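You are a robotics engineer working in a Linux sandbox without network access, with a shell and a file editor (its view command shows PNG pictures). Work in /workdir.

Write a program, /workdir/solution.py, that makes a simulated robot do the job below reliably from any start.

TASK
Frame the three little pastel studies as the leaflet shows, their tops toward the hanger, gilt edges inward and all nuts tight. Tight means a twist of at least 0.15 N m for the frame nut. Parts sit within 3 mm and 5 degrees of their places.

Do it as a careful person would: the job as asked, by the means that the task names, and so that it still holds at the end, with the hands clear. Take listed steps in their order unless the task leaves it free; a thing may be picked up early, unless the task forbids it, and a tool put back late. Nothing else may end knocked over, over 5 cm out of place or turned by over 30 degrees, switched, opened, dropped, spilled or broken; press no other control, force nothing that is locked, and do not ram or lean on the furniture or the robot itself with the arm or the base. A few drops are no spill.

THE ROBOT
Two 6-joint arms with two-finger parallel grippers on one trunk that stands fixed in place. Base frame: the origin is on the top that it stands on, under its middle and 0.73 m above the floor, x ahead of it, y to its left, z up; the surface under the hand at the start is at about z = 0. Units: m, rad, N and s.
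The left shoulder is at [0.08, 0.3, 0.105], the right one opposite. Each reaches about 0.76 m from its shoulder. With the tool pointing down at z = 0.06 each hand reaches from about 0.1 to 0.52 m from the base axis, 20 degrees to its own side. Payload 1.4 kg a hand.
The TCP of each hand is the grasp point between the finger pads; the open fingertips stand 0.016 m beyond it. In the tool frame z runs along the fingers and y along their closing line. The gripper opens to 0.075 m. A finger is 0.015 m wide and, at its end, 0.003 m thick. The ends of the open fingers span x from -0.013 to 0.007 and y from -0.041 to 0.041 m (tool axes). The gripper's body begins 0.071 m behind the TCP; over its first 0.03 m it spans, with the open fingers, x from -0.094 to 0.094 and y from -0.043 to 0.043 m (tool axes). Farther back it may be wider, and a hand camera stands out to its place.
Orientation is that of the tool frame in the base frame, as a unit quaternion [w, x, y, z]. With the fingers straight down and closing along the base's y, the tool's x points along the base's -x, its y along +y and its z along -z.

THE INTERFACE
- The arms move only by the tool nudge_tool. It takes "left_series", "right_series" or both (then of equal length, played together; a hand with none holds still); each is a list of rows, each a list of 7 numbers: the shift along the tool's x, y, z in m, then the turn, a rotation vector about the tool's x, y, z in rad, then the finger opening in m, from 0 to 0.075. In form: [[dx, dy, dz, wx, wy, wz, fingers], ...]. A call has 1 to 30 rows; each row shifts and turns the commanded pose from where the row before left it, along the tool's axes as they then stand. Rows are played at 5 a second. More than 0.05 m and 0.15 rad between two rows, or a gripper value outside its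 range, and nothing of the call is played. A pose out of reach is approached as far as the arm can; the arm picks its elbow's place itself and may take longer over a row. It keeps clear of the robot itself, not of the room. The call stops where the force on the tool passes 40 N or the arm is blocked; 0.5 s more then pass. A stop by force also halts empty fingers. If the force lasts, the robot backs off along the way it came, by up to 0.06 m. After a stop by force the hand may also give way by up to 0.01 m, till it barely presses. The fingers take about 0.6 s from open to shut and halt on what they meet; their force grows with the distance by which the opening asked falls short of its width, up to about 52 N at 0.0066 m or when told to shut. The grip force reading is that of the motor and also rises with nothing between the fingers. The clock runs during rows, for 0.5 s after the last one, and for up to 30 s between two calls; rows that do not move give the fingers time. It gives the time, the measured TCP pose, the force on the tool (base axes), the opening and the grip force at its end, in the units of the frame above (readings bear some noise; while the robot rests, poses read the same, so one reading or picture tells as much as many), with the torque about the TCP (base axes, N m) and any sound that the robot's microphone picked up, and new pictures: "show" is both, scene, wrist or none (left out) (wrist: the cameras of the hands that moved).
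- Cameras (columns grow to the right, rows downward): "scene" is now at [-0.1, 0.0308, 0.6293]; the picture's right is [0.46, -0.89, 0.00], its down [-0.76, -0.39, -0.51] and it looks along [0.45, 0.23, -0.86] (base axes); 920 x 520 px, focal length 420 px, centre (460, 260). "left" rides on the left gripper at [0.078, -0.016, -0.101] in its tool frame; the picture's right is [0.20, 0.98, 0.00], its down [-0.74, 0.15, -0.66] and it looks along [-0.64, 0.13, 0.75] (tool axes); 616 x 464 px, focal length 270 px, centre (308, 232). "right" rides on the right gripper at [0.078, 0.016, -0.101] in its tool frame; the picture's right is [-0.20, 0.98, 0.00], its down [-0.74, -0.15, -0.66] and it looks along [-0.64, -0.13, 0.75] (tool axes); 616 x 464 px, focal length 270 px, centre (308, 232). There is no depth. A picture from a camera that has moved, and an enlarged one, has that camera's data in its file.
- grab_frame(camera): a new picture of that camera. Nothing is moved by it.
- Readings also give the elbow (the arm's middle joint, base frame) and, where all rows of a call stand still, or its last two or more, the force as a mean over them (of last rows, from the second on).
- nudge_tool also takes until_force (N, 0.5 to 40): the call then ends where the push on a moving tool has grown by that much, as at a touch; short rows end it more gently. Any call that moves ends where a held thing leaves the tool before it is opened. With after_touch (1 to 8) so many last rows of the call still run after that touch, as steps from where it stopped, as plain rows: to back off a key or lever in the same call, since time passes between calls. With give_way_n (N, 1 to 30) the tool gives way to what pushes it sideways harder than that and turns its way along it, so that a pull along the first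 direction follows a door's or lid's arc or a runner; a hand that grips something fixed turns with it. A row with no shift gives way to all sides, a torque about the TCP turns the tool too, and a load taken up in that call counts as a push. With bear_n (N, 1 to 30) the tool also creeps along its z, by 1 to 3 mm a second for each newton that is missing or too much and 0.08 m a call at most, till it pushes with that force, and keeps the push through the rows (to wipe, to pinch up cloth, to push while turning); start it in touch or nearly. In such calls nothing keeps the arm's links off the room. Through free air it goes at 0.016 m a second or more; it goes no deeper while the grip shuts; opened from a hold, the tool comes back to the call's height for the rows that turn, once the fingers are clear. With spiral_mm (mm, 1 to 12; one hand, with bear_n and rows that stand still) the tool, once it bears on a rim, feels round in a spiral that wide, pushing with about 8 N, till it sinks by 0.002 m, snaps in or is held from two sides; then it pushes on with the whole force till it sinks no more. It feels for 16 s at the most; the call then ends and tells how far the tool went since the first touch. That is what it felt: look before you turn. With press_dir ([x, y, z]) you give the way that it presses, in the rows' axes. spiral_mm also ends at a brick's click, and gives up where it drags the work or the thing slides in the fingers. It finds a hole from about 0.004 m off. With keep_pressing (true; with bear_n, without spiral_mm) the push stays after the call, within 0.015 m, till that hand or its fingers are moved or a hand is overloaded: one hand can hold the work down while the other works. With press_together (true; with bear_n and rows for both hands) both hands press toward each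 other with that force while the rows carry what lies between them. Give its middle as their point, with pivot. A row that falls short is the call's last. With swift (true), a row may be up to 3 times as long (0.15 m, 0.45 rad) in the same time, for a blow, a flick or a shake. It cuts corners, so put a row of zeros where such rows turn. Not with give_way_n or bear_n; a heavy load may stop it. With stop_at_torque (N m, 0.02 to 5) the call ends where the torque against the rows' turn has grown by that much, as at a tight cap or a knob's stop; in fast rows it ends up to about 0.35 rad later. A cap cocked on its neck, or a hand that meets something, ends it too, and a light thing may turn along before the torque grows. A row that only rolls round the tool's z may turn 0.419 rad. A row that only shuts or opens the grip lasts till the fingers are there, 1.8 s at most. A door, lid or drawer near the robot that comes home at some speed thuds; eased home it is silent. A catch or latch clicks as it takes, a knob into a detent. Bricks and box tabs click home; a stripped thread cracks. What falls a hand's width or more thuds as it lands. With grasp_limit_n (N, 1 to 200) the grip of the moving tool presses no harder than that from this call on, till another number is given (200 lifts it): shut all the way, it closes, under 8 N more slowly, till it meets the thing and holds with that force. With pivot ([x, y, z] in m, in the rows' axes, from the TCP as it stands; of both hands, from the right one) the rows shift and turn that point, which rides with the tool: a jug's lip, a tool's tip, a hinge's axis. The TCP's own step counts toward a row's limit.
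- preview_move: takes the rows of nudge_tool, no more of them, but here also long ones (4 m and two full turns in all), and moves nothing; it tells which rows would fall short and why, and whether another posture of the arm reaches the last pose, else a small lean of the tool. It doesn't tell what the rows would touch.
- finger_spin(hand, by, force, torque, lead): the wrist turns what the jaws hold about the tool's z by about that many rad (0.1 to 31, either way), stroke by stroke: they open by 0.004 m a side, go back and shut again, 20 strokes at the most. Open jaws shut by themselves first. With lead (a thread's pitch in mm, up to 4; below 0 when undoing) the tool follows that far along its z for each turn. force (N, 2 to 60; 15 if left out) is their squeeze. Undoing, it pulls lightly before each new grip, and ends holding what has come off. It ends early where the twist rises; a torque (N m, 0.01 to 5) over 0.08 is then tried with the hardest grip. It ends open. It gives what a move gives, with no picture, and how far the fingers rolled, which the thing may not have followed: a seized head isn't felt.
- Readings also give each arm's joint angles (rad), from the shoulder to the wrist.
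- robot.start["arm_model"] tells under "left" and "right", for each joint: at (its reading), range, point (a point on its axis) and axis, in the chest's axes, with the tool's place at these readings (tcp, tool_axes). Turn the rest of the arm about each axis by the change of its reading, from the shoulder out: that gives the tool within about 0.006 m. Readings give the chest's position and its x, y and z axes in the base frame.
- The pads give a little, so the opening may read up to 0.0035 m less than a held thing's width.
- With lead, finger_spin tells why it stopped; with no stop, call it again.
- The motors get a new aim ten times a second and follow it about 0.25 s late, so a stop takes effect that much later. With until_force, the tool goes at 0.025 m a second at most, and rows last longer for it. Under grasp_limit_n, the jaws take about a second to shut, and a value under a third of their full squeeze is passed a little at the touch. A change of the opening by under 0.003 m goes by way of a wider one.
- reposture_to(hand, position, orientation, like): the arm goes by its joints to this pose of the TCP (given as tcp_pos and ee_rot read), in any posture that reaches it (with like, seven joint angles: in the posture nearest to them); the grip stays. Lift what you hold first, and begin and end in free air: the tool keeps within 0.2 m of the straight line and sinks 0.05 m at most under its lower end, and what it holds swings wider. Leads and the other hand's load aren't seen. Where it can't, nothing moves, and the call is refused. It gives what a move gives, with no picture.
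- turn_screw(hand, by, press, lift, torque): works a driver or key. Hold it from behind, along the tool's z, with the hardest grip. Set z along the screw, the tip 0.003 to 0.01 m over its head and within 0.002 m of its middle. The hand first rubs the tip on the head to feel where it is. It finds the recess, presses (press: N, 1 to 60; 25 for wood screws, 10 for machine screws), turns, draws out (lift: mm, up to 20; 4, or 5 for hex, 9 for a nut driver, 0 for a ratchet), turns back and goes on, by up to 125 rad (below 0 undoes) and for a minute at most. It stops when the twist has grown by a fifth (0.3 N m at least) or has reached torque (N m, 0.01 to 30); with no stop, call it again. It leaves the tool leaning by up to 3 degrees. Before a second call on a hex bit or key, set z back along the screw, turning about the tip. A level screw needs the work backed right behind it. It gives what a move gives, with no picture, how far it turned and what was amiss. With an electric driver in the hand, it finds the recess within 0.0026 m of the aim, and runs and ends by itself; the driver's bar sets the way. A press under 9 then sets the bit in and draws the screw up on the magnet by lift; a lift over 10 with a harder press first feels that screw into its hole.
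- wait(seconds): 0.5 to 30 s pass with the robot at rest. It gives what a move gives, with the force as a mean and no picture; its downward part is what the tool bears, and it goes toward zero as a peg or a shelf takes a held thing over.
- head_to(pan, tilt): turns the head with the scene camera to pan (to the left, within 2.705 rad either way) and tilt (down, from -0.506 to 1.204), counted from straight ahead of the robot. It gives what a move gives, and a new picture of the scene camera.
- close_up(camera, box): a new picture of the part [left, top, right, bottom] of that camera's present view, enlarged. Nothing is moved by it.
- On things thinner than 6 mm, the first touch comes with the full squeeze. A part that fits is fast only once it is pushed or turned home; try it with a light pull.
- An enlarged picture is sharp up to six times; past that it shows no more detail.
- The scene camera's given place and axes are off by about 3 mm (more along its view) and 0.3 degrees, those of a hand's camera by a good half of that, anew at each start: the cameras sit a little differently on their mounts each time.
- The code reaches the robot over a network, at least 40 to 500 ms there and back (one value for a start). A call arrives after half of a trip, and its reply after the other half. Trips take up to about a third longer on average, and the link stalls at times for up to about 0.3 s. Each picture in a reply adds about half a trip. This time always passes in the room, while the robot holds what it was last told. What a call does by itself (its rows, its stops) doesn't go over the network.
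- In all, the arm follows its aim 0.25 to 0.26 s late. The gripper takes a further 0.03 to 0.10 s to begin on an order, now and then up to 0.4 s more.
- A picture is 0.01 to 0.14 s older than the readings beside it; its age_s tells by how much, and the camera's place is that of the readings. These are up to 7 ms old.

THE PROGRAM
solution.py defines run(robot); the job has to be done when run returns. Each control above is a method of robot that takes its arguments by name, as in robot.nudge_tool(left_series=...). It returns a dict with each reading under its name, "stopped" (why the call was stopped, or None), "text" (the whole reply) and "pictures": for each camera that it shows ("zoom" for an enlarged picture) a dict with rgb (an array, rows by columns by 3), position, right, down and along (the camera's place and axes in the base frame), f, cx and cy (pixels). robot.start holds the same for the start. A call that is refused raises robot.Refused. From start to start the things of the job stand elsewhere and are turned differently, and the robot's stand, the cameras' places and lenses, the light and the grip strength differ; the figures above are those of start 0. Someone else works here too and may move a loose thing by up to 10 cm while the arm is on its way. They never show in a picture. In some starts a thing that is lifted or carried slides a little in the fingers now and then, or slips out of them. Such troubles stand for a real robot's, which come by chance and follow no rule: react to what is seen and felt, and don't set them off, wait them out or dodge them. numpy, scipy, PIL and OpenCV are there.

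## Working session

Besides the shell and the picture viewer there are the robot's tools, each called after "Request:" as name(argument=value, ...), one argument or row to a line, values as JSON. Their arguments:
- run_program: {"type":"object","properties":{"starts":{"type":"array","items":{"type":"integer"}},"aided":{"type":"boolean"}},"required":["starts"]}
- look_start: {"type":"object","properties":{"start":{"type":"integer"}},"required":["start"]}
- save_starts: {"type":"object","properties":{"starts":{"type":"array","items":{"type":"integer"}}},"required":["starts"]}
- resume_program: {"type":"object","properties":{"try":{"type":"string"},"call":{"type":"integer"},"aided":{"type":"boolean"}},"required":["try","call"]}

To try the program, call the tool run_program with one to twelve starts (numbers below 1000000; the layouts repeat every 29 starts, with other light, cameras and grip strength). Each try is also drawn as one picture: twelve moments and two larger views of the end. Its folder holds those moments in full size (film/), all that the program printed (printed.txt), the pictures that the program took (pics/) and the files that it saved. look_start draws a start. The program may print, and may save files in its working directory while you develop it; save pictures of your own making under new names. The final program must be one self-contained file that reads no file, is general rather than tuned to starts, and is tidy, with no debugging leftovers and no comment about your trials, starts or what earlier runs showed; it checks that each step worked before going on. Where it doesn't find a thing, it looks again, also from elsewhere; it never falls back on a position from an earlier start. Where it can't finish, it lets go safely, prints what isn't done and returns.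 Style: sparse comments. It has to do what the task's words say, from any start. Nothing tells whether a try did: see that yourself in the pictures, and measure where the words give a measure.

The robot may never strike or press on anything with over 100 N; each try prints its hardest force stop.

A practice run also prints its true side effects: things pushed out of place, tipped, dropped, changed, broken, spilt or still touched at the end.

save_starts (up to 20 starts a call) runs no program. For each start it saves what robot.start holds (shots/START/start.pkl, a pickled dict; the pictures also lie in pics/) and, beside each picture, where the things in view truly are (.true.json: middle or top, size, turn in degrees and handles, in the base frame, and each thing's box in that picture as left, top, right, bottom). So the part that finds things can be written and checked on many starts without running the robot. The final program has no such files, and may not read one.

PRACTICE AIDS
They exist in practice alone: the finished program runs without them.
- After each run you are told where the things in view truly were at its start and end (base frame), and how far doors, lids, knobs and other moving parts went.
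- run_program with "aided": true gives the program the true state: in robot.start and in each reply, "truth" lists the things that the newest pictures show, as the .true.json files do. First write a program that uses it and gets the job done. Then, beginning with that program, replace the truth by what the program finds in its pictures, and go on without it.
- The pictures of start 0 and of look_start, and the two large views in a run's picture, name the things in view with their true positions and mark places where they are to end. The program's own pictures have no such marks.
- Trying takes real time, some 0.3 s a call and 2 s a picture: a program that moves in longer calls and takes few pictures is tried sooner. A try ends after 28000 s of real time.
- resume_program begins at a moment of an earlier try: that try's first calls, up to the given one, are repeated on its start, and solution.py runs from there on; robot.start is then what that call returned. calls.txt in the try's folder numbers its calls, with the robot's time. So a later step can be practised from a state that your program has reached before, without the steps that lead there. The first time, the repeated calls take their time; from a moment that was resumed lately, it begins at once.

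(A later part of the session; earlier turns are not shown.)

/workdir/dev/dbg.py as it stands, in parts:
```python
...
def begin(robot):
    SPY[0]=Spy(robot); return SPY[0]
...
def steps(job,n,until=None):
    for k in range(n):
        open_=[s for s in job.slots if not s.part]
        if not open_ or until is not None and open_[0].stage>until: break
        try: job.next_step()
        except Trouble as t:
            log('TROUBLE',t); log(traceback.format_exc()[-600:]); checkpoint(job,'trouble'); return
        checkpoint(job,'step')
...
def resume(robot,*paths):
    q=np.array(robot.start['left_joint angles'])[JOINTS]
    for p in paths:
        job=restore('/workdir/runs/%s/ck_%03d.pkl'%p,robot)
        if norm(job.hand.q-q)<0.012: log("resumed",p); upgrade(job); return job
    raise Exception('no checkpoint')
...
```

```bash
cd /workdir; cat src/h_bench.py; cat src/i_plan.py
```

```text
# ---------------------------------------------------------------- keeping track of the table

KIT = [(BACK, '')] + [(shape, '') for shape in (LONG_SPACER, LONG_MOULDING, SHORT_MOULDING, SHORT_SPACER) for _ in range(2)]
KIT += [(STUDY, name) for name in PAINTINGS] + [(GLAZING, '')] + [(NUT, '')] * 4
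HEAD_VIEWS = [(0.25, 0.85), (0.1, 0.75), (0.45, 0.95)]
WHITE_SPOTS = np.array([[x, y, BOARD] for x in (-108, -37, 37, 108) for y in range(-50, 51, 10)]) * MM


class Bench:
    """Where everything is, as the head's and the hand's camera tell."""

    def __init__(self, robot):
        self.robot, self.hand = robot, Hand(robot)
        self.parts = [Body(shape, None, name) for shape, name in KIT]
        self.back, self.leaflet, self.rest = self.parts[0], Body(LEAFLET, None), Body(REST, None)
        self.head = self.wide = self.white = self.held = self.area = None

    def known(self, without=()):
        return [b for b in self.parts + [self.leaflet, self.rest] if b.local is not None and b not in without]

    def relief(self, *without):
        return Relief([b for b in self.known() if not any(b.rides(w) for w in without if w)], self.hand.chain.foot)

    def turn_head(self, pan, tilt):
        picture = self.robot.head_to(pan=pan, tilt=tilt)['pictures']['scene']
        self.head = Body(None, camera_pose(picture), 'head')
        self.wide = View(picture, self.head)

    def zoom(self, X, margin=12 * MM):
        """An enlarged picture of the points X by the head's camera."""
        uv = self.wide.project(np.vstack([X + margin * d for d in np.vstack([np.eye(3), -np.eye(3)])]))
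        size = np.array(self.wide.rgb.shape[1::-1])
        half = size / 2 * np.clip((np.ptp(uv, axis=0) / size).max(), 1 / 6, 1)
        centre = np.clip((uv.min(0) + uv.max(0)) / 2, half, size - half)
        reply = self.robot.close_up(camera='scene', box=[int(v) for v in np.r_[centre - half, centre + half]])
        return View(reply['pictures']['zoom'], self.head, blockers=self.hand.lumps())

    def wrist_view(self, picture=None):
        picture = picture or self.robot.grab_frame(camera='left')['pictures']['left']
        hand = self.hand
        return View(picture, hand.body, hand.lens, [(hand.body, fingers(hand.width) + [PALM], 2 * MM)])

    def tiles(self):
        (near, far), sides = TABLE
        cuts = np.linspace(near + 0.04, far - 0.02, 4)
        return [self.zoom(np.array([[x, y * 0.85, 0.02] for x in ends for y in sides])) for ends in zip(cuts, cuts[1:])]

    def find(self, views, wanted):
        """Searches the whole table for the bodies wanted; returns those that it doesn't find."""
        for b in wanted:
            b.parent = b.local = None
        overhead = Overhead(views, [b for b in [self.leaflet] if b.local is not None])
        for (shape, name), group in itertools.groupby(wanted, lambda b: (b.shape, b.name)):
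            group = list(group)
            if shape is STUDY and self.white is None:
                continue
            height = MAT + REST.size[2] * (shape is GLAZING)
            for trial in search(overhead, group[0], self.known([self.rest]), [height], self.white, 6 + 2 * len(group)):
                if group and all(overlap(trial, b) < 0.3 for b in self.known([self.rest])):
                    group.pop(0).pose = trial.pose
            if shape is BACK and not group:
                self.white = colour_at(views, carry(self.back.pose, WHITE_SPOTS), [])
        return [b for b in wanted if b.local is None]

    def first_survey(self):
        start_q, start_view = self.hand.q, self.wrist_view(self.robot.start['pictures']['left'])
        self.hand.play([np.r_[-1.0, start_q[1:]]])
        for pan, tilt in HEAD_VIEWS:
            self.turn_head(pan, tilt)
            views = self.tiles()
            missing = self.find([self.wide], [self.leaflet]) + self.find(views, self.parts)
            if not missing:
                break
        else:
            raise Trouble('not found: ' + ', '.join(b.name for b in missing))
        for b in self.parts:
            b.local[2, 3] = MAT + REST.size[2] * (b.shape is GLAZING)
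        priors = {b: lying(6 * MM, 2 * DEG) for b in self.parts}
        fit(views, self.parts, self.known(), {self.head: loose(4 * MM, 0.35 * DEG), **priors}, 5 * MM)
        fit([self.wide], [self.leaflet], [self.leaflet], {self.leaflet: lying(6 * MM, 1 * DEG)}, 12 * MM, 200)
        self.rest.pose = raised(next(b for b in self.parts if b.shape is GLAZING).pose, -REST.size[2])
        self.refit(self.rest, lying(4 * MM, 1.5 * DEG), views, 8 * MM)
        corners = np.vstack([carry(b.pose, b.shape.corners) for b in self.parts])[:, :2]
        self.area = corners.min(0) - 10 * MM, corners.max(0) + 10 * MM
        q, self.hand.q = self.hand.q, start_q
        self.look(views=[start_view])
        self.hand.q = q
        self.hand.body.pose = self.hand.calibration.pose(q)

    def look(self, free=None, views=None):
        """Fits the hand, and the bodies in free {body: covariance}, to views; the first is by the hand's camera."""
        hand, free = self.hand, free or {}
        views = views or [self.wrist_view()]
        parts = self.known([self.leaflet])
        still = [b for b in parts if not b.rides(hand.body)]
        doubt = hand.calibration.doubt(hand.q)
        hand.body.pose = hand.calibration.pose(hand.q)
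        reach = min(3.5 * np.sqrt(doubt[:3, :3].trace() / 3 + doubt[3:, 3:].trace() * 0.003), 35 * MM)
        cov = fit(views[:1], still, self.known(), {hand.body: doubt}, reach, int(reach / MM) ** 2 * 6)
        if free:
            doubt = 25 * cov + loose(1 * MM, 0.3 * DEG)
            spread = max(np.sqrt(c[0, 0] + c[5, 5] * b.shape.size[0] ** 2 / 4) for b, c in free.items())
            reach = np.clip(2.5 * spread, 4 * MM, 30 * MM)
            cov = fit(views, parts, self.known(), {hand.body: doubt, **free}, reach, int(reach / MM) ** 2 * 10)
        seen = sum(b.seen for b in still)
        support = sum(b.support * b.seen for b in still) / max(seen, 1e-6)
        if support > 0.65 and seen > 25:
            hand.calibration.learn(hand.q, hand.pose, cov[:6, :6])
        hand.body.pose = hand.calibration.pose(hand.q)
        return support, cov

    def refit(self, body, doubt, views, reach):
        fit(views, [body], self.known(), {body: doubt}, reach, int(reach / MM) ** 2 * 10)

    def study(self, body, doubt):
        """Fits body to pictures by both cameras."""
        return self.look({body: doubt}, [self.wrist_view(), self.zoom(carry(body.pose, body.shape.corners))])
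# ---------------------------------------------------------------- where parts go and how to hold them

DOWN = np.diag([-1.0, 1.0, -1.0])
FINGER_END = np.array([[6, 0, 17], [-3, 0, 17], [-14, 0, 2]]) * MM
PAD = np.array([0, 0, 10 * MM])
BACK_OFF = frame(None, [0, 0, -32 * MM])
BITE, SHEET_OPENING, SHEET_TILT = 18 * MM, 28 * MM, 4 * DEG


class Slot:
    """A place on the back. entry is the height over it at which the part first meets its guide."""

    def __init__(self, stage, shape, x, y, z, yaw, entry, name=''):
        self.stage, self.shape, self.name, self.entry = stage, shape, name or shape.name, entry * MM
        turns = (0, 180) if shape in (LONG_SPACER, SHORT_SPACER, GLAZING) else (0,)
        self.poses = np.array([flat(x * MM, y * MM, z * MM, (yaw + t) * DEG) for t in turns])
        self.part = None

    @property
    def ledge(self):
        """The height at which the part may catch on the end of the studs' thread."""
        return self.entry - (STUD_TOP - THREAD_END) * MM


def make_slots():
    slots = [Slot(0, STUDY, x, 0, BOARD - POCKET_DEPTH, 0, POCKET_DEPTH, name) for name, x in POCKETS.items()]
    slots += [Slot(1, LONG_SPACER, 0, y, BOARD, 0, STUD_TOP - BOARD) for y in both(68)]
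    slots += [Slot(2, SHORT_SPACER, x, 0, BOARD, 90, PIN_TOP - BOARD) for x in both(125)]
    slots += [Slot(3, GLAZING, 0, 0, 30, 0, STUD_TOP - 30)]
    slots += [Slot(4, LONG_MOULDING, 0, y, 33, 180 * (y > 0), STUD_TOP - 33) for y in both(68)]
    slots += [Slot(5, SHORT_MOULDING, x, 0, 33, np.sign(x) * 90, STUD_TOP - 40) for x in both(125)]
    return slots + [Slot(6, NUT, x, y, 47, 0, STUD_TOP - 47) for x, y in STUDS]


def girth(shape):
    return shape.size[{STUDY: 0, GLAZING: 2}.get(shape, 1)]


def marks_of(shape):
    """The points of a part that have to meet their places."""
    return shape.holes if len(shape.holes) else shape.corners[shape.corners[:, 2] == 0]


def hanging(pose, marks, heights):
    """pose, raised and tipped so that its marks are about that much higher."""
    z, along, across = np.linalg.lstsq(np.c_[np.ones(len(marks)), marks[:, :2]], heights, rcond=None)[0]
    return pose @ frame(turn([across, -along, 0]), z * UP)


def straddle(shape, yaw, along, pitch, roll=0.0):
    """The hand across a part, with the lower finger's end just over the part's underside."""
    R = spin(0, roll) @ spin(1, pitch) @ DOWN
    lowest = (FINGER_END @ R.T)[:, 2].min() - abs(np.sin(roll)) * girth(shape) / 2
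    p = np.array([along, 0, 0]) - R @ PAD
    p[2] = (4.5 * MM if shape in (STUDY, NUT) else 3 * MM) - lowest - abs(roll) * 15 * MM
    return flat(0, 0, 0, yaw) @ frame(R, p)


def pinch(yaw, along, slant, flip, tilt):
    """The hand on a long edge of the glazing, tilted along that edge."""
    edge = np.array([along, GLAZING.size[1] / 2, GLAZING.size[2] / 2])
    z, y = np.array([np.sin(slant), -np.cos(slant), 0]), UP * flip
    level = frame(np.c_[np.cross(y, z), y, z], edge + (BITE - FINGER_END[0, 2]) * z)
    return flat(0, 0, 0, yaw) @ swung(level, [tilt, 0, 0], edge + BITE / 2 * z)


class Grips:
    """Hand poses in a part's frame, as it is taken and as it is then held, and what speaks against each."""

    def __init__(self, taken, held, costs):
        self.taken, self.held, self.costs = np.array(taken), np.array(held), np.array(costs)

    def __getitem__(self, some):
        return Grips(self.taken[some], self.held[some], self.costs[some])


@functools.lru_cache(None)
def grips(shape, dragging=False):
    if shape is GLAZING:
        options = np.array(list(itertools.product((0, 180), range(-60, 61, 30), range(-40, 41, 10), both(1), range(15, 36, 5))))
        poses = [[pinch(yaw * DEG, along * MM, slant * DEG, flip, t * DEG) for t in (tilt, 0)]
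                 for yaw, along, slant, flip, tilt in options]
        return Grips(*zip(*poses), np.square(options / [1, 40, 50, 1, 30])[:, [1, 2, 4]].sum(1))
    if shape is STUDY:
        options = [(yaw, 0, pitch, roll) for yaw in (90, 270) for pitch in (-10, 0, 10) for roll in range(-12, 13, 3)]
    elif shape is NUT:
        options = [(yaw, 0, pitch, 0) for yaw in range(0, 360, 15) for pitch in (range(-45, 46, 5) if dragging else [0])]
    else:
        reach = shape.size[0] / MM / 2 - (10 if shape in (LONG_SPACER, SHORT_SPACER) else 37)
        reach = reach if dragging else min(reach, 40)
        options = [(yaw, along, pitch, 0) for yaw in (0, 180) for along in np.linspace(-reach, reach, 11 if dragging else 7)
                   for pitch in range(-45, 46, 5)]
    poses = np.array([straddle(shape, yaw * DEG, along * MM, pitch * DEG, roll * DEG) for yaw, along, pitch, roll in options])
    costs = [(along / (150 if dragging else 40)) ** 2 + (pitch / 25) ** 2 + abs(roll) / 8 for _, along, pitch, roll in options]
    X = spread_over(poses, skin([PALM, LENS, STRUT], 8 * MM))
    return Grips(poses, poses, costs)[np.min([solid.distance(X) for solid in shape.solids], 0).min(1) > 5 * MM]


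def releases(slot):
    """The poses on the back in which a part may be let go, and what speaks against each."""
    if slot.shape is STUDY:
        angles = np.array([s * a for a in range(4, 33, 4) for s in both(1)])
        corners = [np.array([-np.sign(a), 1, 0]) * STUDY.size / 2 for a in angles]
        tips = [swung(np.eye(4), [-2.5 * DEG, -a * DEG, 0], corner) for a, corner in zip(angles, corners)]
        return slot.poses[0] @ tips, (np.abs(angles) - 4) / 20
    return slot.poses, np.zeros(len(slot.poses))


def tipped(held, angle, reach):
    """The glazing in its own frame, with the side of the hand at held lifted about a line that far beyond its middle."""
    side = np.sign(held[1, 3])
    return swung(np.eye(4), [side * angle, 0, 0], np.array([0, -side * reach, 0]))


def leaning(shape, held):
    """How a part goes on the studs: the glazing with its far edge first."""
    return tipped(held, SHEET_TILT, shape.holes[:, 1].max()) if shape is GLAZING else np.eye(4)


class Planner:
    def __init__(self, bench):
        self.bench, self.hand = bench, bench.hand
        self.rng = np.random.default_rng(1)

    def strain(self, *poses):
        """0 where the hand reaches all the poses with ease, infinite where it misses one."""
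        ease = np.min([self.hand.calibration.ease(M) for M in poses], 0)
        return np.where(ease > 0, 2 * (1 - ease) ** 2, np.inf)

    def fits(self, relief, poses, opening):
        tips, rest = relief.hand(poses, opening)
        return (tips > -0.5 * MM) & (rest > 3 * MM)

    def opening_for(self, relief, pose, shape):
        """The widest sensible opening with which the hand gets to pose, or None."""
        for spare in (18 * MM, 12 * MM, 7 * MM):
            opening = SHEET_OPENING if shape is GLAZING else min(girth(shape) + spare, 75 * MM)
            if self.fits(relief, np.array([pose, pose @ BACK_OFF]), opening).all():
                return opening

    def takeable(self, part, dragging=False):
        """The grips that the arm reaches and has room for."""
        options = grips(part.shape, dragging)
        picks = part.pose @ options.taken
        options = Grips(options.taken, options.held, options.costs + self.strain(picks, picks @ BACK_OFF))
        options = options[np.isfinite(options.costs)]
        if not len(options.costs):
            return options
        relief, picks = self.bench.relief(part), part.pose @ options.taken
        opening = SHEET_OPENING if part.shape is GLAZING else girth(part.shape) + 7 * MM
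        return options[self.fits(relief, picks, opening) & self.fits(relief, picks @ BACK_OFF, opening)]

    def placings(self, slot, options, backs):
        """For each pose of the back, each release and each grip: the hand's pose and its cost."""
        places, costs = releases(slot)
        hands = backs[:, None, None] @ (places[:, None] @ [leaning(slot.shape, M) @ M for M in options.held])
        return hands, self.strain(hands, raised(hands, slot.entry + 12 * MM)) + options.costs + costs[:, None]

    def placing(self, slot, part):
        """The best way to bring part to slot: cost, grip and the release on the back; or None."""
        options = self.takeable(part)
        if not len(options.costs):
            return None
        hands, costs = (v[0] for v in self.placings(slot, options, self.bench.back.pose[None]))
        order = np.argsort(costs, axis=None)[:min(60, np.isfinite(costs).sum())]
        relief = self.bench.relief(part) if len(order) else None
        for r, g in zip(*np.unravel_index(order, costs.shape)):
            if self.fits(relief, raised(hands[r, g], 8 * MM * (part.shape is GLAZING)), girth(part.shape) + 6 * MM):
                return costs[r, g], options[g], releases(slot)[0][r] @ leaning(part.shape, options.held[g])

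    def poke(self, spot, part):
        """The best pose of the shut hand with its tip on spot."""
        options = np.array(list(itertools.product(range(0, 360, 15), range(-55, 56, 5)))) * DEG
        heading = np.arctan2(*(spot - self.hand.chain.foot)[1::-1])
        poses = np.array([frame(spin(2, heading) @ spin(1, -pitch) @ spin(2, yaw) @ DOWN) for yaw, pitch in options])
        ends = spread_over(poses, hand_skin(0)[0])
        poses[:, :3, 3] = spot - np.take_along_axis(ends, ends[..., 2].argmin(1)[:, None, None], 1)[:, 0]
        costs = self.strain(poses, raised(poses, 20 * MM)) + options[:, 1] ** 2 + 0.2 * wrap(options[:, 0]) ** 2
        relief = self.bench.relief(part)
        for k in np.argsort(costs)[:min(60, np.isfinite(costs).sum())]:
            if self.fits(relief, raised(poses[k], 1 * MM), 0):
                return poses[k]
        raise Trouble(f'no way to press on the {part.name}')

    def slide_for(self, load, handles, worth, check=None):
        """How to slide load to where worth(poses) is higher: the part to hold, the grip and the end pose; or None."""
        relief, start = self.bench.relief(load), load.pose
        sole = np.unique((part_skin(load.shape) * [1, 1, 0] / (4 * MM)).round(), axis=0) * 4 * MM + 3 * MM * UP
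        steps = self.rng.uniform(-1, 1, (6000, 3)) * [0.35, 0.2, 2.0] * self.rng.uniform(0, 1, (6000, 3)) ** 1.5
        ends = np.array([moved(start, [x, y, 0, 0, 0, a * (load.shape is not NUT)]) for x, y, a in steps])
        low, high = self.bench.area
        corners = spread_over(ends, load.shape.corners)[..., :2]
        ends = ends[((corners > low) & (corners < high)).all((1, 2))]
        ends = ends[relief.above(spread_over(ends, sole)) > 0][:700]
        effort = np.array([norm(gap(start, M) * [1, 1, 0, 0, 0, load.shape.size[0] / 2]) for M in ends])
        gains = worth(ends) - worth(start[None])[0] - effort
        choices = [(part, self.takeable(part, True)) for part in handles]
        best, tried = (0, None), 0
        for k in np.argsort(-gains):
            if gains[k] <= best[0] or tried > 25:
                break
            way = between(start, ends[k], 6 * MM)
            if relief.above(spread_over(way, sole), False).min() < 0:
                continue
            cost, part, grip = min((self.handle_for(load, part, options, way, relief) for part, options in choices),
                                   key=lambda r: r[0])
            if gains[k] - 0.05 * cost > best[0]:
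                tried += 1
                gain = gains[k] - 0.05 * cost - (check(ends[k]) if check else 0)
                best = max(best, (gain, (part, grip, ends[k])), key=lambda r: r[0])
        return best[1]

    def handle_for(self, load, part, options, way, relief):
        """The best grip on part to lead load along way; one that has to twist little is better."""
        hands = way[::-4, None] @ (inv(load.pose) @ part.pose @ options.held)
        d, spread = gap(load.pose, way[-1]), norm(load.shape.size[:2]) / 3.6
        arms = hands[..., :3, 3] - way[::-4, None, :3, 3]
        twist = (spread ** 2 * d[5] - np.cross(arms, d[:3])[..., 2]) / np.hypot(norm(d[:3]), spread * d[5])
        costs = options.costs + self.strain(hands).max(0) + (np.abs(twist).max(0) / 0.06) ** 2
        for g in np.argsort(costs)[:min(12, np.isfinite(costs).sum())]:
            if self.fits(relief, hands[:, g], girth(part.shape) + 7 * MM).all():
                return costs[g], part, options[g]
        return np.inf, None, None

    def fetching(self, part, slots):
        """A slide that brings part to where it can be taken up for one of the slots."""
        options = grips(part.shape)
        costs = np.min([self.placings(slot, options, self.bench.back.pose[None])[1][0].min(0) for slot in slots], 0)
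        options = Grips(options.taken, options.held, costs) if np.isfinite(costs).any() else options
        options = options[np.argsort(options.costs)[:40]]

        def worth(poses):
            picks = poses[:, None] @ options.taken
            cost = (self.strain(picks, picks @ BACK_OFF) + options.costs).min(1)
            far = norm(poses[:, :2, 3] - self.hand.chain.foot[:2])
            return np.where(np.isfinite(cost), 3 - 0.2 * np.minimum(cost, 8), -3 * np.abs(far - 0.35))

        return self.slide_for(part, [part], worth)

    def shifting(self, slots, loose, handles):
        """A slide of the back after which as many of the slots as may be can be filled, in their order."""
        bench, start = self.bench, self.bench.back.pose
        parts = {slot: [p for p in loose if p.name == slot.name] for slot in slots}
        options = {part: self.takeable(part) for part in loose}

        def tally(cost_of):
            worth, alive = 0, True
            for _, group in itertools.groupby(slots, lambda slot: slot.stage):
                costs = np.array([cost_of(slot) for slot in group])
                worth = worth + (alive * np.isfinite(costs) * (1 - 0.08 * np.minimum(costs, 8))).sum(0)
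                alive = alive & np.isfinite(costs).all(0)
                if not np.any(alive):
                    break
            return worth

        def worth(backs):
            def cost_of(slot):
                some = max((options[p] for p in parts[slot]), key=lambda o: len(o.costs))
                some = some if len(some.costs) else grips(slot.shape)
                return self.placings(slot, some[np.argsort(some.costs)[:100]], backs)[1].min((1, 2))
            return tally(cost_of)

        def shortfall(back):
            bench.back.pose = back
            exact = tally(lambda slot: min([np.inf] + [way[0] for p in parts[slot] for way in [self.placing(slot, p)] if way]))
            bench.back.pose = start
            return max(worth(back[None])[0] - exact, 0)

        return self.slide_for(bench.back, handles, worth, shortfall)

    def lifted(self, q, height):
        """The angles nearest to q that have the hand at least that high."""
        calibration, chain = self.hand.calibration, self.hand.chain
        M = calibration.model(calibration.x, q)
        M[2, 3] = max(M[2, 3], height)
        for _ in range(6):
            q, stretch = calibration.solve(M)
            M[:2, 3] -= unit(M[:2, 3] - chain.foot[:2]) * max(8 * MM - stretch, 0)
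        return np.clip(q, chain.low + 2 * DEG, chain.high - 2 * DEG)

    def headroom(self, relief, a, b, opening, load, wide):
        """The least clearance of hand and load between the angles a and b."""
        calibration = self.hand.calibration
        line = np.linspace(a, b, int(norm(b - a) / 0.035) + 2)
        poses, own = calibration.model(calibration.x, line), calibration.elbow_room(line)
        if own.min() < min(own[0], own[-1], 0) - 2 * MM:
            return -1.0
        if wide:
            poses[:, 2, 3] -= 0.035 * norm(poses[:, :2, 3] - self.hand.chain.foot[:2]) ** 2  # the arm trails when lifting
        tips, rest = hand_skin(int(round(opening / MM)))
        near = tips if load is None else np.vstack([tips, carry(load.local, part_skin(load.shape))])
        return min(relief.above(spread_over(poses, near), wide).min(), relief.above(spread_over(poses, rest)).min())

    def route(self, goal, opening):
        """Joint angles that lead over everything to the angles goal, as low as is safe."""
        load, start = self.bench.held, self.hand.q
        relief, best = self.bench.relief(load), (-np.inf, None)
        middle = self.hand.calibration.solve(frame(DOWN, self.hand.chain.foot + [0.28, -0.03, 0]))[0]
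        middle[5] = (start[5] + goal[5]) / 2
        for detour in ([], [middle]):
            for height in np.arange(0.04, 0.22, 0.012):
                path = [start] + [self.lifted(q, height) for q in [start] + detour + [goal]] + [goal]
                ends = min(self.headroom(relief, a, b, opening, load, False) for a, b in (path[:2], path[-2:]))
                room = min(self.headroom(relief, a, b, opening, load, True) for a, b in zip(path[1:-2], path[2:-1]))
                room = min(room - 10 * MM, ends + 1 * MM)
                if room > 0:
                    return path[1:]
                best = max(best, (room, path[1:]), key=lambda r: r[0])
        if best[0] < -12 * MM:
            raise Trouble('no free way')
        return best[1]
```

```bash
cd /workdir; cat src/j_job.py; cat dev/lib.py dev/dbg.py dev/off.py dev/t_plan.py dev/fake.py dev/lg.sh dev/mv2.py dev/mont.py
```

```text
# ---------------------------------------------------------------- the job

SLIDE = np.diag([5 * MM, 0.4 * MM, 4 * MM, 0.3 * DEG, 4 * DEG, 0.3 * DEG]) ** 2
SEARCH = np.array([[x, y, 0] for x, y in ((0, 0), (0, 0), (0, 0), (1, 0), (-1, 0), (0, 1), (0, -1), (0, 0))]) * MM

SWAY = np.array([[0, 0, 0], [1, 0, 0], [-1, 0, 0], [0, 1, 0], [0, -1, 0], [0.7, 0.7, 0], [-0.7, -0.7, 0],
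                 [0.7, -0.7, 0], [-0.7, 0.7, 0], [0, 0, 0]])


class Job:
    def __init__(self, robot):
        self.bench = Bench(robot)
        self.hand, self.plan, self.slots = self.bench.hand, Planner(self.bench), make_slots()

    def travel(self, goal, opening=None):
        hand = self.hand
        hand.trim = np.zeros(6)
        wide = hand.width if self.bench.held else max(hand.width, opening or 0)
        path = self.plan.route(hand.calibration.joints(goal), wide)
        steps = [15 * MM] + [(22 if self.bench.held else 35) * MM] * (len(path) - 2) + [10 * MM]
        hand.must(path, opening, step=steps, still=3)

    def warm_up(self):
        """A few looks from safely high up, to learn the arm's errors."""
        hand = self.hand
        for yaw, pitch, reach in ((0, 0, 0.3), (-80, 0, 0.27), (0, 25, 0.45), (80, 0, 0.35)):
            spot = np.r_[hand.chain.foot[:2] + reach * np.array([0.97, -0.24]), 0.125]
            q = hand.calibration.joints(frame(spin(2, yaw * DEG) @ spin(1, -pitch * DEG) @ DOWN, spot))
            hand.must([q], still=3)
            self.bench.look()

    def reach_for(self, part, grip, load):
        """Brings the open fingers round part, which rides on load or is it."""
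        bench, hand = self.bench, self.hand
        opening = self.plan.opening_for(bench.relief(part), part.pose @ grip.taken, part.shape)
        if not opening:
            raise Trouble(f'no room for the fingers at the {part.name}')
        self.travel(part.pose @ grip.taken @ BACK_OFF, opening)
        bench.study(load, lying(2 * MM, 1 * DEG))
        if part.support < 0.55:
            raise Trouble(f'the {part.name} is not where it was')
        goal = part.pose @ grip.taken
        if part.shape is GLAZING:
            hand.settle(goal @ BACK_OFF, PAD[None], 1.5 * MM, 0, 4)
            hand.go(between(hand.pose, goal), step=8 * MM)
            hand.settle(goal, PAD[None], 1.5 * MM, 0, 3)
        else:
            hand.go(between(hand.pose, raised(goal, 4 * MM)), step=10 * MM)
            hand.settle(goal, PAD[None], 1.2 * MM, 4 * MM, 5)
        log('around', part.name, fd(gap(goal, hand.pose)))

    def scoop(self, sheet, grip):
        """Lifts the glazing's edge on the lower finger till it lies along the fingers."""
        hand = self.hand
        angle = 0.6 * norm(turn_of(grip.taken[:3, :3] @ grip.held[:3, :3].T))
        goal = sheet.pose @ tipped(grip.held, angle, REST.size[1] / 2) @ grip.held
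        hand.go(between(hand.pose, raised(goal, 8 * MM)), step=6 * MM)
        hand.settle(goal, PAD[None], 3 * MM, 0, 3)
        log('scooped', fd(gap(goal, hand.pose))); truth('glaz')

    def take(self, part, grip, load=None):
        """Shuts the fingers on part; load is what then comes along."""
        bench, hand, load = self.bench, self.hand, load or part
        self.reach_for(part, grip, load)
        if part.shape is GLAZING:
            self.scoop(part, grip)
        hand.grip(0)
        log('grip', part.name, hand.width, fd(gap(part.pose @ grip.held, hand.pose)))
        if abs(hand.width - girth(part.shape) + 1 * MM) > 4 * MM:
            raise Trouble(f'missed the {part.name}')
        if part.shape is GLAZING:
            part.pose = hand.pose @ inv(grip.held)
        elif part is load:
            bench.study(part, lying(1.5 * MM, 1 * DEG, 0.2 * MM, 0.1 * DEG))
        load.attach(hand.body)
        bench.held, self.hold = load, load.local

    def let_go(self, part, spare=7 * MM):
        """Opens the fingers and draws them out."""
        bench, hand = self.bench, self.hand
        if bench.held:
            bench.held.attach(None)
            bench.held = None
        hand.grip(girth(part.shape) + spare)
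        away = hand.pose @ BACK_OFF
        if part.shape is GLAZING:
            # Sinking on the way out lowers the sheet's edge with the wedge of the lower finger.
            away = raised(swung(away, 3 * DEG * unit(np.cross(UP, away[:3, 2])), away[:3, 3]), -7 * MM)
        hand.go(between(hand.pose, away), step=12 * MM)

    def slide(self, load, part, grip, end):
        """Holds part and leads load over the mat to end."""
        bench, hand = self.bench, self.hand
        self.take(part, grip, load)
        load.attach(None)
        hold = inv(part.pose) @ hand.pose
        last = np.inf
        for _ in range(10):
            load.pose = flat(*load.pose[:2, 3], MAT, yaw_of(load.pose))
            left = gap(load.pose, end)
            way = norm(left[:2]) + abs(left[5]) * load.shape.size[0] / 2
            log('sliding', load.name, fmt(load.pose), 'left', fd(left), hand.force, hand.torque, hand.width)
            if way < (5 if load is bench.back else 12) * MM or way > last - 1 * MM:
                break
            last = way
            leg = moved(load.pose, left * min(1, (0.05 if load is bench.back else 0.15) / way))
            before, aims = hand.pose, [M @ inv(load.pose) @ hand.pose for M in between(load.pose, leg)]
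            hand.go([raised(M, (part.pose @ hold)[2, 3] - M[2, 3]) for M in aims], step=8 * MM)
            load.pose = hand.pose @ inv(before) @ load.pose
            load.pose = flat(*load.pose[:2, 3], MAT, yaw_of(load.pose))
            bench.study(load, lying(3 * MM, 3 * DEG))
            if load.support < 0.55 or abs(hand.width - girth(part.shape)) > 5 * MM:
                raise Trouble(f'the {load.name} did not follow')
        self.let_go(part)
        bench.study(load, lying(2 * MM, 1.5 * DEG))

    def inspect(self, slot):
        """Measures the held part against the back with both cameras; the part may have slid in the fingers."""
        bench, part, back = self.bench, self.bench.held, self.bench.back
        spots = np.vstack([carry(part.pose, part.shape.corners), carry(back.pose @ slot.poses[0], part.shape.corners)])
        views = [bench.wrist_view(), bench.zoom(spots)]
        part.local = self.hold
        support, _ = bench.look({back: lying(2 * MM, 0.7 * DEG), part: loose(0.4 * MM, 0.25 * DEG)}, views)
        if support < 0.65:
            raise Trouble('lost sight of the frame')
        if part.support < 0.85:
            kept, agreed, part.local = part.local, part.support, self.hold
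            bench.refit(part, in_axes(self.hand.pose, SLIDE), views, 20 * MM)
            log('slip?', fd(gap(self.hold, part.local)), agreed, part.support)
            if part.support > agreed + 0.05:
                self.hold = part.local
            else:
                part.local, part.support = kept, agreed
        if part.support < 0.6:
            raise Trouble(f'lost sight of the {part.name} in the hand')

    def hand_for(self, place, height=0.0):
        """The hand's pose that has the held part that high over the pose place on the back."""
        return raised(self.bench.back.pose @ place, height) @ inv(self.bench.held.local)

    def offsets(self, place, height=0.0):
        """How far the held part's marks are from there."""
        part = self.bench.held
        marks = marks_of(part.shape)
        return carry(part.pose, marks) - carry(raised(self.bench.back.pose @ place, height), marks)

    def line_up(self, slot, place, height, tolerance):
        """From a little higher, brings the held part to that height over place."""
        hand, part = self.hand, self.bench.held
        for attempt in range(3):
            hand.settle(self.hand_for(place, height), carry(part.local, marks_of(part.shape)), tolerance,
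                        0 if attempt else 4 * MM, 5)
            before = self.offsets(place, height)
            if attempt and norm(surprise[:, :2]).max() < 1.5 * MM and norm(before[:, :2]).max() < 1.5 * tolerance:
                return
            self.inspect(slot)
            miss = self.offsets(place, height)
            surprise = miss - before
            log('lined up', mm(miss))
            if norm(miss[:, :2]).max() < tolerance and np.abs(miss[:, 2]).max() < 2 * MM:
                return

    def seat_study(self, slot, place):
        bench, hand, part = self.bench, self.hand, self.bench.held
        inward = np.sign(place[:3, 2] * [1, 1, 0])
        start = moved(place, -2 * MM * inward)
        self.line_up(slot, start, slot.entry + 3 * MM, 0.8 * MM)
        hand.go([self.hand_for(start, -1.5 * MM)], step=2 * MM)
        log('down', fd(gap(bench.back.pose @ place, part.pose)), hand.force)
        for push in (2.0, 3.5, 5.0):
            hand.go([self.hand_for(moved(place, push * MM * inward), -1.5 * MM)], step=1.5 * MM)
            reached = (inv(bench.back.pose) @ part.pose)[:3, 3] - place[:3, 3]
            log('slid', fd(gap(bench.back.pose @ place, part.pose)), hand.force)
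            if (reached * inward)[:2].min() > 0.3 * MM:
                break

    def engage(self, slot, place, entry):
        """Lowers the held part till its holes have taken the guides, whose tips it meets at the height entry."""
        bench, hand, part = self.bench, self.hand, self.bench.held
        for shift in SEARCH:
            aim = moved(place, shift)
            self.line_up(slot, aim, entry + 3 * MM, 0.6 * MM)
            for depth in (8 * MM, 11 * MM):
                hand.go([self.hand_for(aim, entry - depth)], step=2.5 * MM)
                log('   read', mm(self.offsets(place, entry)))
                if self.offsets(place, entry)[:, 2].max() < -5 * MM or self.offsets(place, entry)[:, 2].mean() > -1.5 * MM:
                    break
            self.inspect(slot)
            top = self.offsets(place, entry)[:, 2].max()
            log('   seen', mm(self.offsets(place, entry)))
            truth(part.name)
            if top < -3 * MM:
                return
            # It rests on a tip, which tells its depth along the head camera's line of sight.
            sight = unit(part.pose[:3, 3] - bench.head.pose[:3, 3])
            part.pose = moved(part.pose, sight / -sight[2] * np.clip(top + 0.5 * MM, -3 * MM, 3 * MM) * 0.7)
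            self.hold = part.local
            hand.go([self.hand_for(aim, entry + 8 * MM)], step=4 * MM)
            hand.trim = np.zeros(6)
        raise Trouble(f'the {part.name} does not go on')

    def shake_down(self, place, start, end, width):
        """Lowers the held part while swaying it to and fro across its guides."""
        heights = np.maximum(np.linspace(start, 3 * end - 2 * start, len(SWAY)), end)
        self.hand.go([self.hand_for(moved(place, width * way), z) for way, z in zip(SWAY, heights)], step=4 * MM)

    def thread(self, slot, place):
        hand = self.hand
        self.engage(slot, place, slot.entry)
        hand.trim = np.zeros(6)
        ledge = slot.ledge
        for width in (2.5, 3.5, 2.5, 4.5) if ledge > 12 * MM else ():
            hand.settle(self.hand_for(place, ledge + 3 * MM), PAD[None], 1 * MM, 0, 2)
            self.shake_down(place, ledge + 2 * MM, ledge - 7 * MM, width * MM)
            log('   ledge read', mm(self.offsets(place, ledge)))
            self.inspect(slot)
            log('   ledge seen', mm(self.offsets(place, ledge)))
            if self.offsets(place, ledge)[:, 2].max() < -2.5 * MM:
                break
        else:
            if ledge > 12 * MM:
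                return
        for _ in range(4):
            height = self.offsets(place)[:, 2].mean()
            if height < 1.5 * MM:
                break
            self.shake_down(place, height, max(height - 14 * MM, -4 * MM), (2.5 if ledge < 12 * MM else 1) * MM)
            log('down', mm(self.offsets(place)), hand.force)

    def check_seat(self, slot, part, nominal):
        """Measures a part that was let go on its guides; returns how far its marks are from their places."""
        bench, marks = self.bench, marks_of(part.shape)
        part.attach(bench.back)
        guesses, part.local = [part.local], nominal
        views = [bench.wrist_view(), bench.zoom(carry(bench.back.pose, BACK.corners))]
        bench.look({bench.back: lying(2 * MM, 1 * DEG), part: loose(0.7 * MM, 0.3 * DEG)}, views)
        best = part.support + 0.03 * (part.shape is not STUDY), part.local
        if part.shape is STUDY:
            guesses, doubt = [nominal], loose(1.5 * MM, 2 * DEG)
        else:
            guesses += [hanging(nominal, marks, np.array(heights))
                        for heights in itertools.product((0, max(slot.ledge, 4 * MM)), repeat=len(marks))]
            doubt = in_axes(part.pose, np.diag([0.6 * MM, 0.6 * MM, 3 * MM, 1.5 * DEG, 1.5 * DEG, 0.3 * DEG]) ** 2)
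        for part.local in guesses:
            bench.refit(part, doubt, views, 6 * MM)
            log('      guess', mm(carry(part.local, marks)[:, 2] - nominal[2, 3]), '%.2f %d' % (part.support, part.seen))
            if part.support > best[0] or part.shape is STUDY:
                best = part.support, part.local
        part.support, part.local = best
        log('SEATED?', slot.name, mm(carry(part.local, marks) - carry(nominal, marks)), '%.2f %d' % (part.support, part.seen))
        truth(part.name)
        if part.support < 0.6:
            raise Trouble(f'lost sight of the {part.name}')
        return carry(part.local, marks) - carry(nominal, marks)

    def press_home(self, part, hole):
        """Rubs a part to and fro with shut fingers, near a hole that hangs on its guide."""
        bench, hand = self.bench, self.hand
        spot = hole - np.sign(hole) * [min(45 * MM, abs(hole[0])), 0, 0] + part.shape.size * UP
        poke = self.plan.poke(carry(part.pose, spot), part)
        self.travel(raised(poke, 14 * MM), 0)
        bench.look()
        hand.settle(raised(poke, 3 * MM), PAD[None], 1.5 * MM, 4 * MM, 4)
        strokes = SWAY * [14 * MM, min(14 * MM, part.shape.size[1] / 2), 0] @ part.pose[:3, :3].T
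        hand.go([moved(raised(poke, -7 * MM), stroke) for stroke in strokes], step=5 * MM)
        hand.go([raised(poke, 25 * MM)], step=10 * MM, still=1)

    def place(self, slot, part, grip, place):
        bench, hand = self.bench, self.hand
        self.take(part, grip)
        hand.go([raised(hand.pose, 12 * MM)], step=8 * MM)
        self.travel(self.hand_for(place, slot.entry + 12 * MM))
        if part.shape is GLAZING:
            bench.study(part, loose(3 * MM, 1.2 * DEG))
            self.hold = part.local
        self.inspect(slot)
        (self.seat_study if part.shape is STUDY else self.thread)(slot, place)
        self.let_go(part)
        nominal = min(slot.poses, key=lambda M: norm(gap(M, place)))
        for _ in range(5):
            miss = self.check_seat(slot, part, nominal)
            if miss[:, 2].max() < (1.6 if part.shape is STUDY else 2.2) * MM and norm(miss[:, :2]).max() < 2.2 * MM:
                slot.part, part.local = part, flat(*part.local[:2, 3], nominal[2, 3], yaw_of(part.local))
            if slot.part or part.shape is STUDY:
                return
            self.press_home(part, part.shape.holes[miss[:, 2].argmax()])

    def next_step(self):
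        """Fills one of the slots that are due, or else makes that possible."""
        bench, plan = self.bench, self.plan
        slots = [slot for slot in self.slots if not slot.part]
        due = [slot for slot in slots if slot.stage == slots[0].stage]
        spare = [p for p in bench.parts[1:] if all(slot.part is not p for slot in self.slots)]
        ways = [(way, slot, part) for slot in due for part in spare if part.name == slot.name
                for way in [plan.placing(slot, part)] if way]
        best = min(ways, key=lambda w: w[0][0], default=None)
        if not best or best[0][0] > 3:
            for part in spare:
                mine = [slot for slot in due if slot.name == part.name]
                if mine and part.shape is not GLAZING and plan.takeable(part).costs.min(initial=np.inf) > 2.5:
                    way = plan.fetching(part, mine)
                    if way:
                        log('PLAN fetch', part.name, fmt(part.pose), fmt(way[2]), fmt(way[1].taken))
                        return self.slide(part, *way)
        if best:
            (cost, grip, place), slot, part = best
            log('PLAN place', slot.name, cost, fmt(grip.taken), fmt(place))
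            return self.place(slot, part, grip, place)
        handles = [slot.part for slot in self.slots if slot.part and slot.shape in (LONG_SPACER, LONG_MOULDING, SHORT_MOULDING)]
        way = plan.shifting(slots, spare, handles)
        if not way:
            raise Trouble(f'no way to bring the {due[0].name} to its place')
        log('PLAN shift', fmt(bench.back.pose), fmt(way[2]), way[0].name, fmt(way[0].local), fmt(way[1].taken))
        self.slide(bench.back, *way)
import glob, json, pickle, time
for _f in sorted(glob.glob('/workdir/src/[a-z]_*.py')):
    exec(compile(open(_f).read(),_f,'exec'))
from PIL import Image
np.set_printoptions(precision=4,suppress=True,linewidth=200)
def save(a,n='/tmp/m.png'): Image.fromarray(np.clip(a,0,255).astype(np.uint8)).save(n)
def load(path):
    p=json.load(open(path.replace('.png','')+'.json')); p={k:(np.array(v) if isinstance(v,list) else v) for k,v in p.items()}
    p['rgb']=np.array(Image.open(path.replace('.png','')+'.png').convert('RGB')); return p
def draw(view,fitted,bodies,k=1,gamma=0.8):
    im=cv2.resize((255*(view.rgb/255.)**gamma).astype(np.uint8),None,fx=k,fy=k,interpolation=cv2.INTER_CUBIC)
    for b in fitted:
        e=edge_evidence(view,b,bodies,2*MM)
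        if not e: continue
        uv=view.project(e['X']); ok=((e['strength']*np.exp(-0.5*(e['at']/1.3)**2)).max(1))>0.2
        for (u,v),o in zip(uv,ok): cv2.circle(im,(int(((u+.5)*k-.5)*16),int(((v+.5)*k-.5)*16)),14,(0,255,0) if o else (255,0,0),-1,cv2.LINE_AA,4)
    return im
SH={'frame back':BACK,'long spacer':LONG_SPACER,'short spacer':SHORT_SPACER,'long moulding':LONG_MOULDING,'short moulding':SHORT_MOULDING,'glazing sheet':GLAZING,'frame nut':NUT}
def truth_bodies(things):
    out=[]
    for t in things:
        s=SH.get(t['name'],STUDY if 'study' in t['name'] else None)
        if s is None: continue
        yaw=t['yaw']*DEG+(np.pi if s in (BACK,STUDY) else 0)
        M=flat(t['centre'][0],t['centre'][1],t['foot_top_z'][0],yaw)
        if s is BACK: M=M@frame(None,[0,0.0115,0])
        out.append(Body(s,M,t['name']))
    return out
def qpose(r,h='left'):
    q=r[h+'_ee_rot']; return frame(Rotation.from_quat([q[1],q[2],q[3],q[0]]).as_matrix(),r[h+'_tcp_pos'])
def fmt(M): return '[%.1f %.1f %.1f | yaw %.2f lean %.2f]'%(*(M[:3,3]*1000),yaw_of(M)/DEG,lean_of(M)/DEG)
def fd(d): return '[%s | %s]'%(' '.join('%.1f'%(x*1000) for x in d[:3]),' '.join('%.2f'%(x/DEG) for x in d[3:]))
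"""dev hooks: logging, overlays, checkpoints"""
import lib
from lib import *
import os, copyreg
LOG=open('log.txt','w')
def log(*a): print(*a,file=LOG,flush=True)
lib.log=log
class Spy:
    def __init__(s,robot): s.r=robot; s.start=robot.start; s.Refused=robot.Refused; s.n=0; s.truth=robot.start.get('truth'); s.last=None; s.pics=0
    def __getattr__(s,name):
        def call(**kw):
            r=getattr(s.r,name)(**kw); s.n+=1; s.last=r; s.pics+=len(r.get('pictures') or {})
            if r.get('truth'): s.truth=r['truth']
            extra=[l for l in r['text'].split('\n') if l.strip() and not l.startswith(('left_','right_','clock','chest','head','left joints','right joints'))]
            if name not in('grab_frame','close_up') and (r['stopped'] or extra): log('   #%d'%s.n,name,'stopped=',r['stopped'],' / '.join(extra)[:400])
            return r
        return call
SPY=[None]
_fit=lib.fit
def fit2(views,fitted,bodies,priors,reach,tries=0):
    before={b:b.local.copy() for b in priors}
    cov=_fit(views,fitted,bodies,priors,reach,tries)
    if sys._getframe(1).f_code.co_name=='search': return cov
    n=SPY[0].n
    log(' fit#%d %s reach %.0f'%(n,sys._getframe(1).f_code.co_name,reach*1e3),' '.join('%s:%.2f/%d'%(b.name[:1]+b.name.split()[-1][:3],b.support,b.seen) for b in fitted if b.seen>8))
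    if len(priors)<6:
        for k,b in enumerate(priors):
            log('     ',b.name,'moved',fd(gap(b.pose@inv(b.local)@before[b],b.pose)),'sd',fd(np.sqrt(np.diag(cov))[6*k:6*k+6]),fmt(b.pose))
    for k,v in enumerate(views):
        Image.fromarray(draw(v,fitted,bodies,1.5 if v.rgb.shape[1]<700 else 1)).save('f%03d_%d.jpg'%(n,k),quality=88)
    return cov
import sys
lib.fit=fit2
SHAPES={s.name:s for s in (BACK,STUDY,GLAZING,NUT,LEAFLET,REST,LONG_SPACER,SHORT_SPACER,LONG_MOULDING,SHORT_MOULDING)}
class P(pickle.Pickler):
    def persistent_id(s,o):
        if isinstance(o,Shape): return o.name
        if isinstance(o,Spy): return 'robot'
def checkpoint(job,tag):
    P(open('ck_%03d.pkl'%SPY[0].n,'wb')).dump(job); log('CHECKPOINT',SPY[0].n,tag,'t=%.0f'%(SPY[0].last or {}).get('clock',0),'pics',SPY[0].pics)
def restore(path,robot):
    class U(pickle.Unpickler):
        def persistent_load(s,i): return robot if i=='robot' else SHAPES[i]
    robot.n=int(path.split('ck_')[1][:-4])
    return U(open(path,'rb')).load()
def begin(robot):
    SPY[0]=Spy(robot); return SPY[0]
def truth(*names):
    log('  truth',[(t['name'][-12:],t['centre'],t['yaw'],t['tilt']) for t in SPY[0].truth or [] if any(n in t['name'] for n in names)])
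lib.truth=truth
MOVES=open('moves.txt','w')
_play=Hand.play
def play2(self,path,opening=None,**kw):
    a0,q0=self.aim,self.q
    r=_play(self,path,opening,**kw)
    prev=path[-2] if len(path)>1 else a0
    print(json.dumps(dict(n=SPY[0].n,a0=list(a0),q0=list(q0),prev=list(prev),a=list(self.aim),q=list(self.q),f=list(self.force),t=list(self.torque),w=self.width,step=kw.get('step',0.035),by=sys._getframe(2).f_code.co_name+'/'+sys._getframe(3).f_code.co_name)),file=MOVES,flush=True)
    return r
Hand.play=play2
import traceback
def steps(job,n,until=None):
    for k in range(n):
        open_=[s for s in job.slots if not s.part]
        if not open_ or until is not None and open_[0].stage>until: break
        try: job.next_step()
        except Trouble as t:
            log('TROUBLE',t); log(traceback.format_exc()[-600:]); checkpoint(job,'trouble'); return
        checkpoint(job,'step')
def measure(job,tag):
    b=job.bench; h=b.hand; cal=h.calibration
    pic=b.robot.grab_frame(camera='left')['pictures']['left']; v=b.wrist_view(pic)
    q0=h.chain.joints(camera_pose(pic)@inv(h.lens))[0]
    h.body.pose=cal.pose(q0); J=cal.slopes(q0)[:,:6]; D=loose(2*MM,0.5*DEG)+J@np.diag(np.array([.5,2,2,3,1,1])*DEG)**2@J.T
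    ps=[p for p in b.parts if not p.rides(h.body)]
    fit([v],ps,b.known(),{h.body:D},35*MM,6000)
    q=cal.solve(h.pose)[0]
    sup=sum(p.support*p.seen for p in ps)/sum(p.seen for p in ps)
    log('M',tag,'q',(q0/DEG).round(1),'true-read',((q-q0)/DEG).round(2),fd(gap(cal.pose(q0),h.pose)),'sup %.2f'%sup,'F',h.force,h.torque); h.body.pose=cal.pose(h.q)
def resume(robot,*paths):
    q=np.array(robot.start['left_joint angles'])[JOINTS]
    for p in paths:
        job=restore('/workdir/runs/%s/ck_%03d.pkl'%p,robot)
        if norm(job.hand.q-q)<0.012: log("resumed",p); upgrade(job); return job
    raise Exception('no checkpoint')
def mm(v): return (np.asarray(v)*1000).round(1).tolist()
lib.mm=mm

def upgrade(job):
    c=job.hand.calibration
    if not hasattr(c,'shyness'): c.shyness=4*MM
from lib import *
import lib
lib.log=print
SHAPES={s.name:s for s in (BACK,STUDY,GLAZING,NUT,LEAFLET,REST,LONG_SPACER,SHORT_SPACER,LONG_MOULDING,SHORT_MOULDING)}
def restore(path):
    class U(pickle.Unpickler):
        def persistent_load(s,i): return None if i=='robot' else SHAPES[i]
    job=U(open(path,'rb')).load(); c=job.hand.calibration
    if not hasattr(c,'shyness'): c.shyness=4*MM
    return job
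from fake import *
import sys
job=offline(int(sys.argv[1]), eval(sys.argv[2]) if len(sys.argv)>2 else None); b=job.bench; plan=job.plan
for it in range(30):
    t0=time.time()
    slots=[s for s in job.slots if not s.part]
    if not slots: break
    loose=[p for p in b.parts[1:] if not any(s.part is p for s in job.slots)]
    now=[s for s in slots if s.stage==slots[0].stage]
    ways=[(w,s,p) for s in now for p in loose if p.name==s.name for w in [plan.placing(s,p)] if w]
    if ways:
        (c,g,pl),s,p=min(ways,key=lambda r:r[0][0])
        p.pose=b.back.pose@min(s.poses,key=lambda M:norm(gap(M,pl))); p.attach(b.back); s.part=p
        print('place',s.name,fmt(s.poses[0]),'cost %.2f'%c,'grip',fmt(g.taken),'%.1fs'%(time.time()-t0)); continue
    far=[p for p in loose if p.name in [s.name for s in now] and not len(plan.takeable(p).costs)]
    w=None
    for p in far:
        w=plan.fetching(p,[s for s in now if s.name==p.name])
        if w: load=p; break
    if not w:
        handles=[s.part for s in job.slots if s.part and s.shape in (LONG_SPACER,LONG_MOULDING,SHORT_MOULDING)]
        w=plan.shifting(slots,loose,handles); load=b.back
    if not w: print('stuck',[s.name for s in now]); break
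    print('slide',load.name,fmt(load.pose),'->',fmt(w[2]),'by',w[0].name,fmt(w[0].local),fmt(w[1].taken),'%.1fs'%(time.time()-t0))
    load.pose=w[2]
"""offline: planning from a saved start"""
from lib import *
import lib
lib.log=print
def offline(s=0,x=None):
    class R: start=pickle.load(open(f'/workdir/shots/{s}/start.pkl','rb'))
    job=Job(R); b=job.bench
    t=json.load(open(f'/workdir/shots/{s}/pics/000_scene.true.json'))['things']; B=truth_bodies(t)
    back=B[0].pose
    B.append(Body(NUT,back@flat(-0.235,0.162,0)))
    for p in b.parts:
        o=next(o for o in B if o.shape is p.shape and (p.shape is not STUDY or p.name in o.name)); B.remove(o); p.pose=o.pose
    b.leaflet.pose=back@flat(-0.056,-0.157,0); b.rest.pose=raised(b.parts[12].pose,-0.026)
    m=np.vstack([carry(p.pose,p.shape.corners) for p in b.parts])[:,:2]; b.area=m.min(0)-0.01,m.max(0)+0.01
    if x is not None: b.hand.calibration.x[:len(x)]=x
    return job
#!/bin/bash
grep -v '^ fit\|^      [a-z]' /workdir/runs/$1*/log.txt | cut -c1-${2:-220}
from off import *
import sys
job=restore('/workdir/runs/029_start6/ck_334.pkl'); ch=job.hand.chain
for l in open(glob.glob('/workdir/runs/%s*/moves.txt'%sys.argv[1])[0]):
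    m=json.loads(l); a,q=np.array(m['a']),np.array(m['q'])
    if len(sys.argv)>2 and not int(sys.argv[2])<=m['n']<=int(sys.argv[3]): continue
    print(m['n'],m['by'],'q',(q/DEG).round(0),fmt(ch.pose(q)),'lag',fd(gap(ch.pose(a),ch.pose(q))),m['f'],m['t'],m['w'])
import sys,glob
from PIL import Image, ImageDraw
def mont(files,out,cols=2,w=616):
    ims=[Image.open(f).convert('RGB') for f in files]
    ims=[i.resize((w,int(i.height*w/i.width)),Image.LANCZOS) if i.width!=w else i for i in ims]
    h=max(i.height for i in ims); rows=(len(ims)+cols-1)//cols
    M=Image.new('RGB',(w*cols,h*rows))
    for k,(i,f) in enumerate(zip(ims,files)):
        ImageDraw.Draw(i).text((3,3),f.split('/')[-1],fill=(255,0,255)); M.paste(i,(k%cols*w,k//cols*h))
    M.save(out)
if __name__=='__main__':
    run=glob.glob('/workdir/runs/%s_*'%sys.argv[1])[0] if '_' not in sys.argv[1] else '/workdir/runs/'+sys.argv[1]
    cols=int(sys.argv[2]); w=int(sys.argv[3])
    fs=[]
    for n in sys.argv[4:]:
        fs+=sorted(glob.glob(run+'/pics/%s*.png'%n)) or sorted(glob.glob(run+'/%s*'%n))
    mont(fs,'/tmp/m.png',cols,w)
```

```bash
cd /workdir; ls runs | tail -15; ls runs/033_start6 | grep -v jpg; cat > solution.py <<'EOF'
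import sys; sys.path.insert(0,'/workdir/dev')
from dbg import *
def run(robot):
    robot=begin(robot)
    job=resume(robot,('033_start6',510))
    steps(job,2,5)
EOF
```

```text
021_start6
022_start6
023_start6
024_start6
025_start6
026_start6
027_start6
028_start6
029_start6
030_start6
031_start6
032_start6
033_start6
034_start6
035_start6
calls.txt
ck_368.pkl
ck_404.pkl
ck_450.pkl
ck_478.pkl
ck_510.pkl
ck_514.pkl
film
film.png
log.txt
moves.txt
pics
printed.txt
solution.py
```

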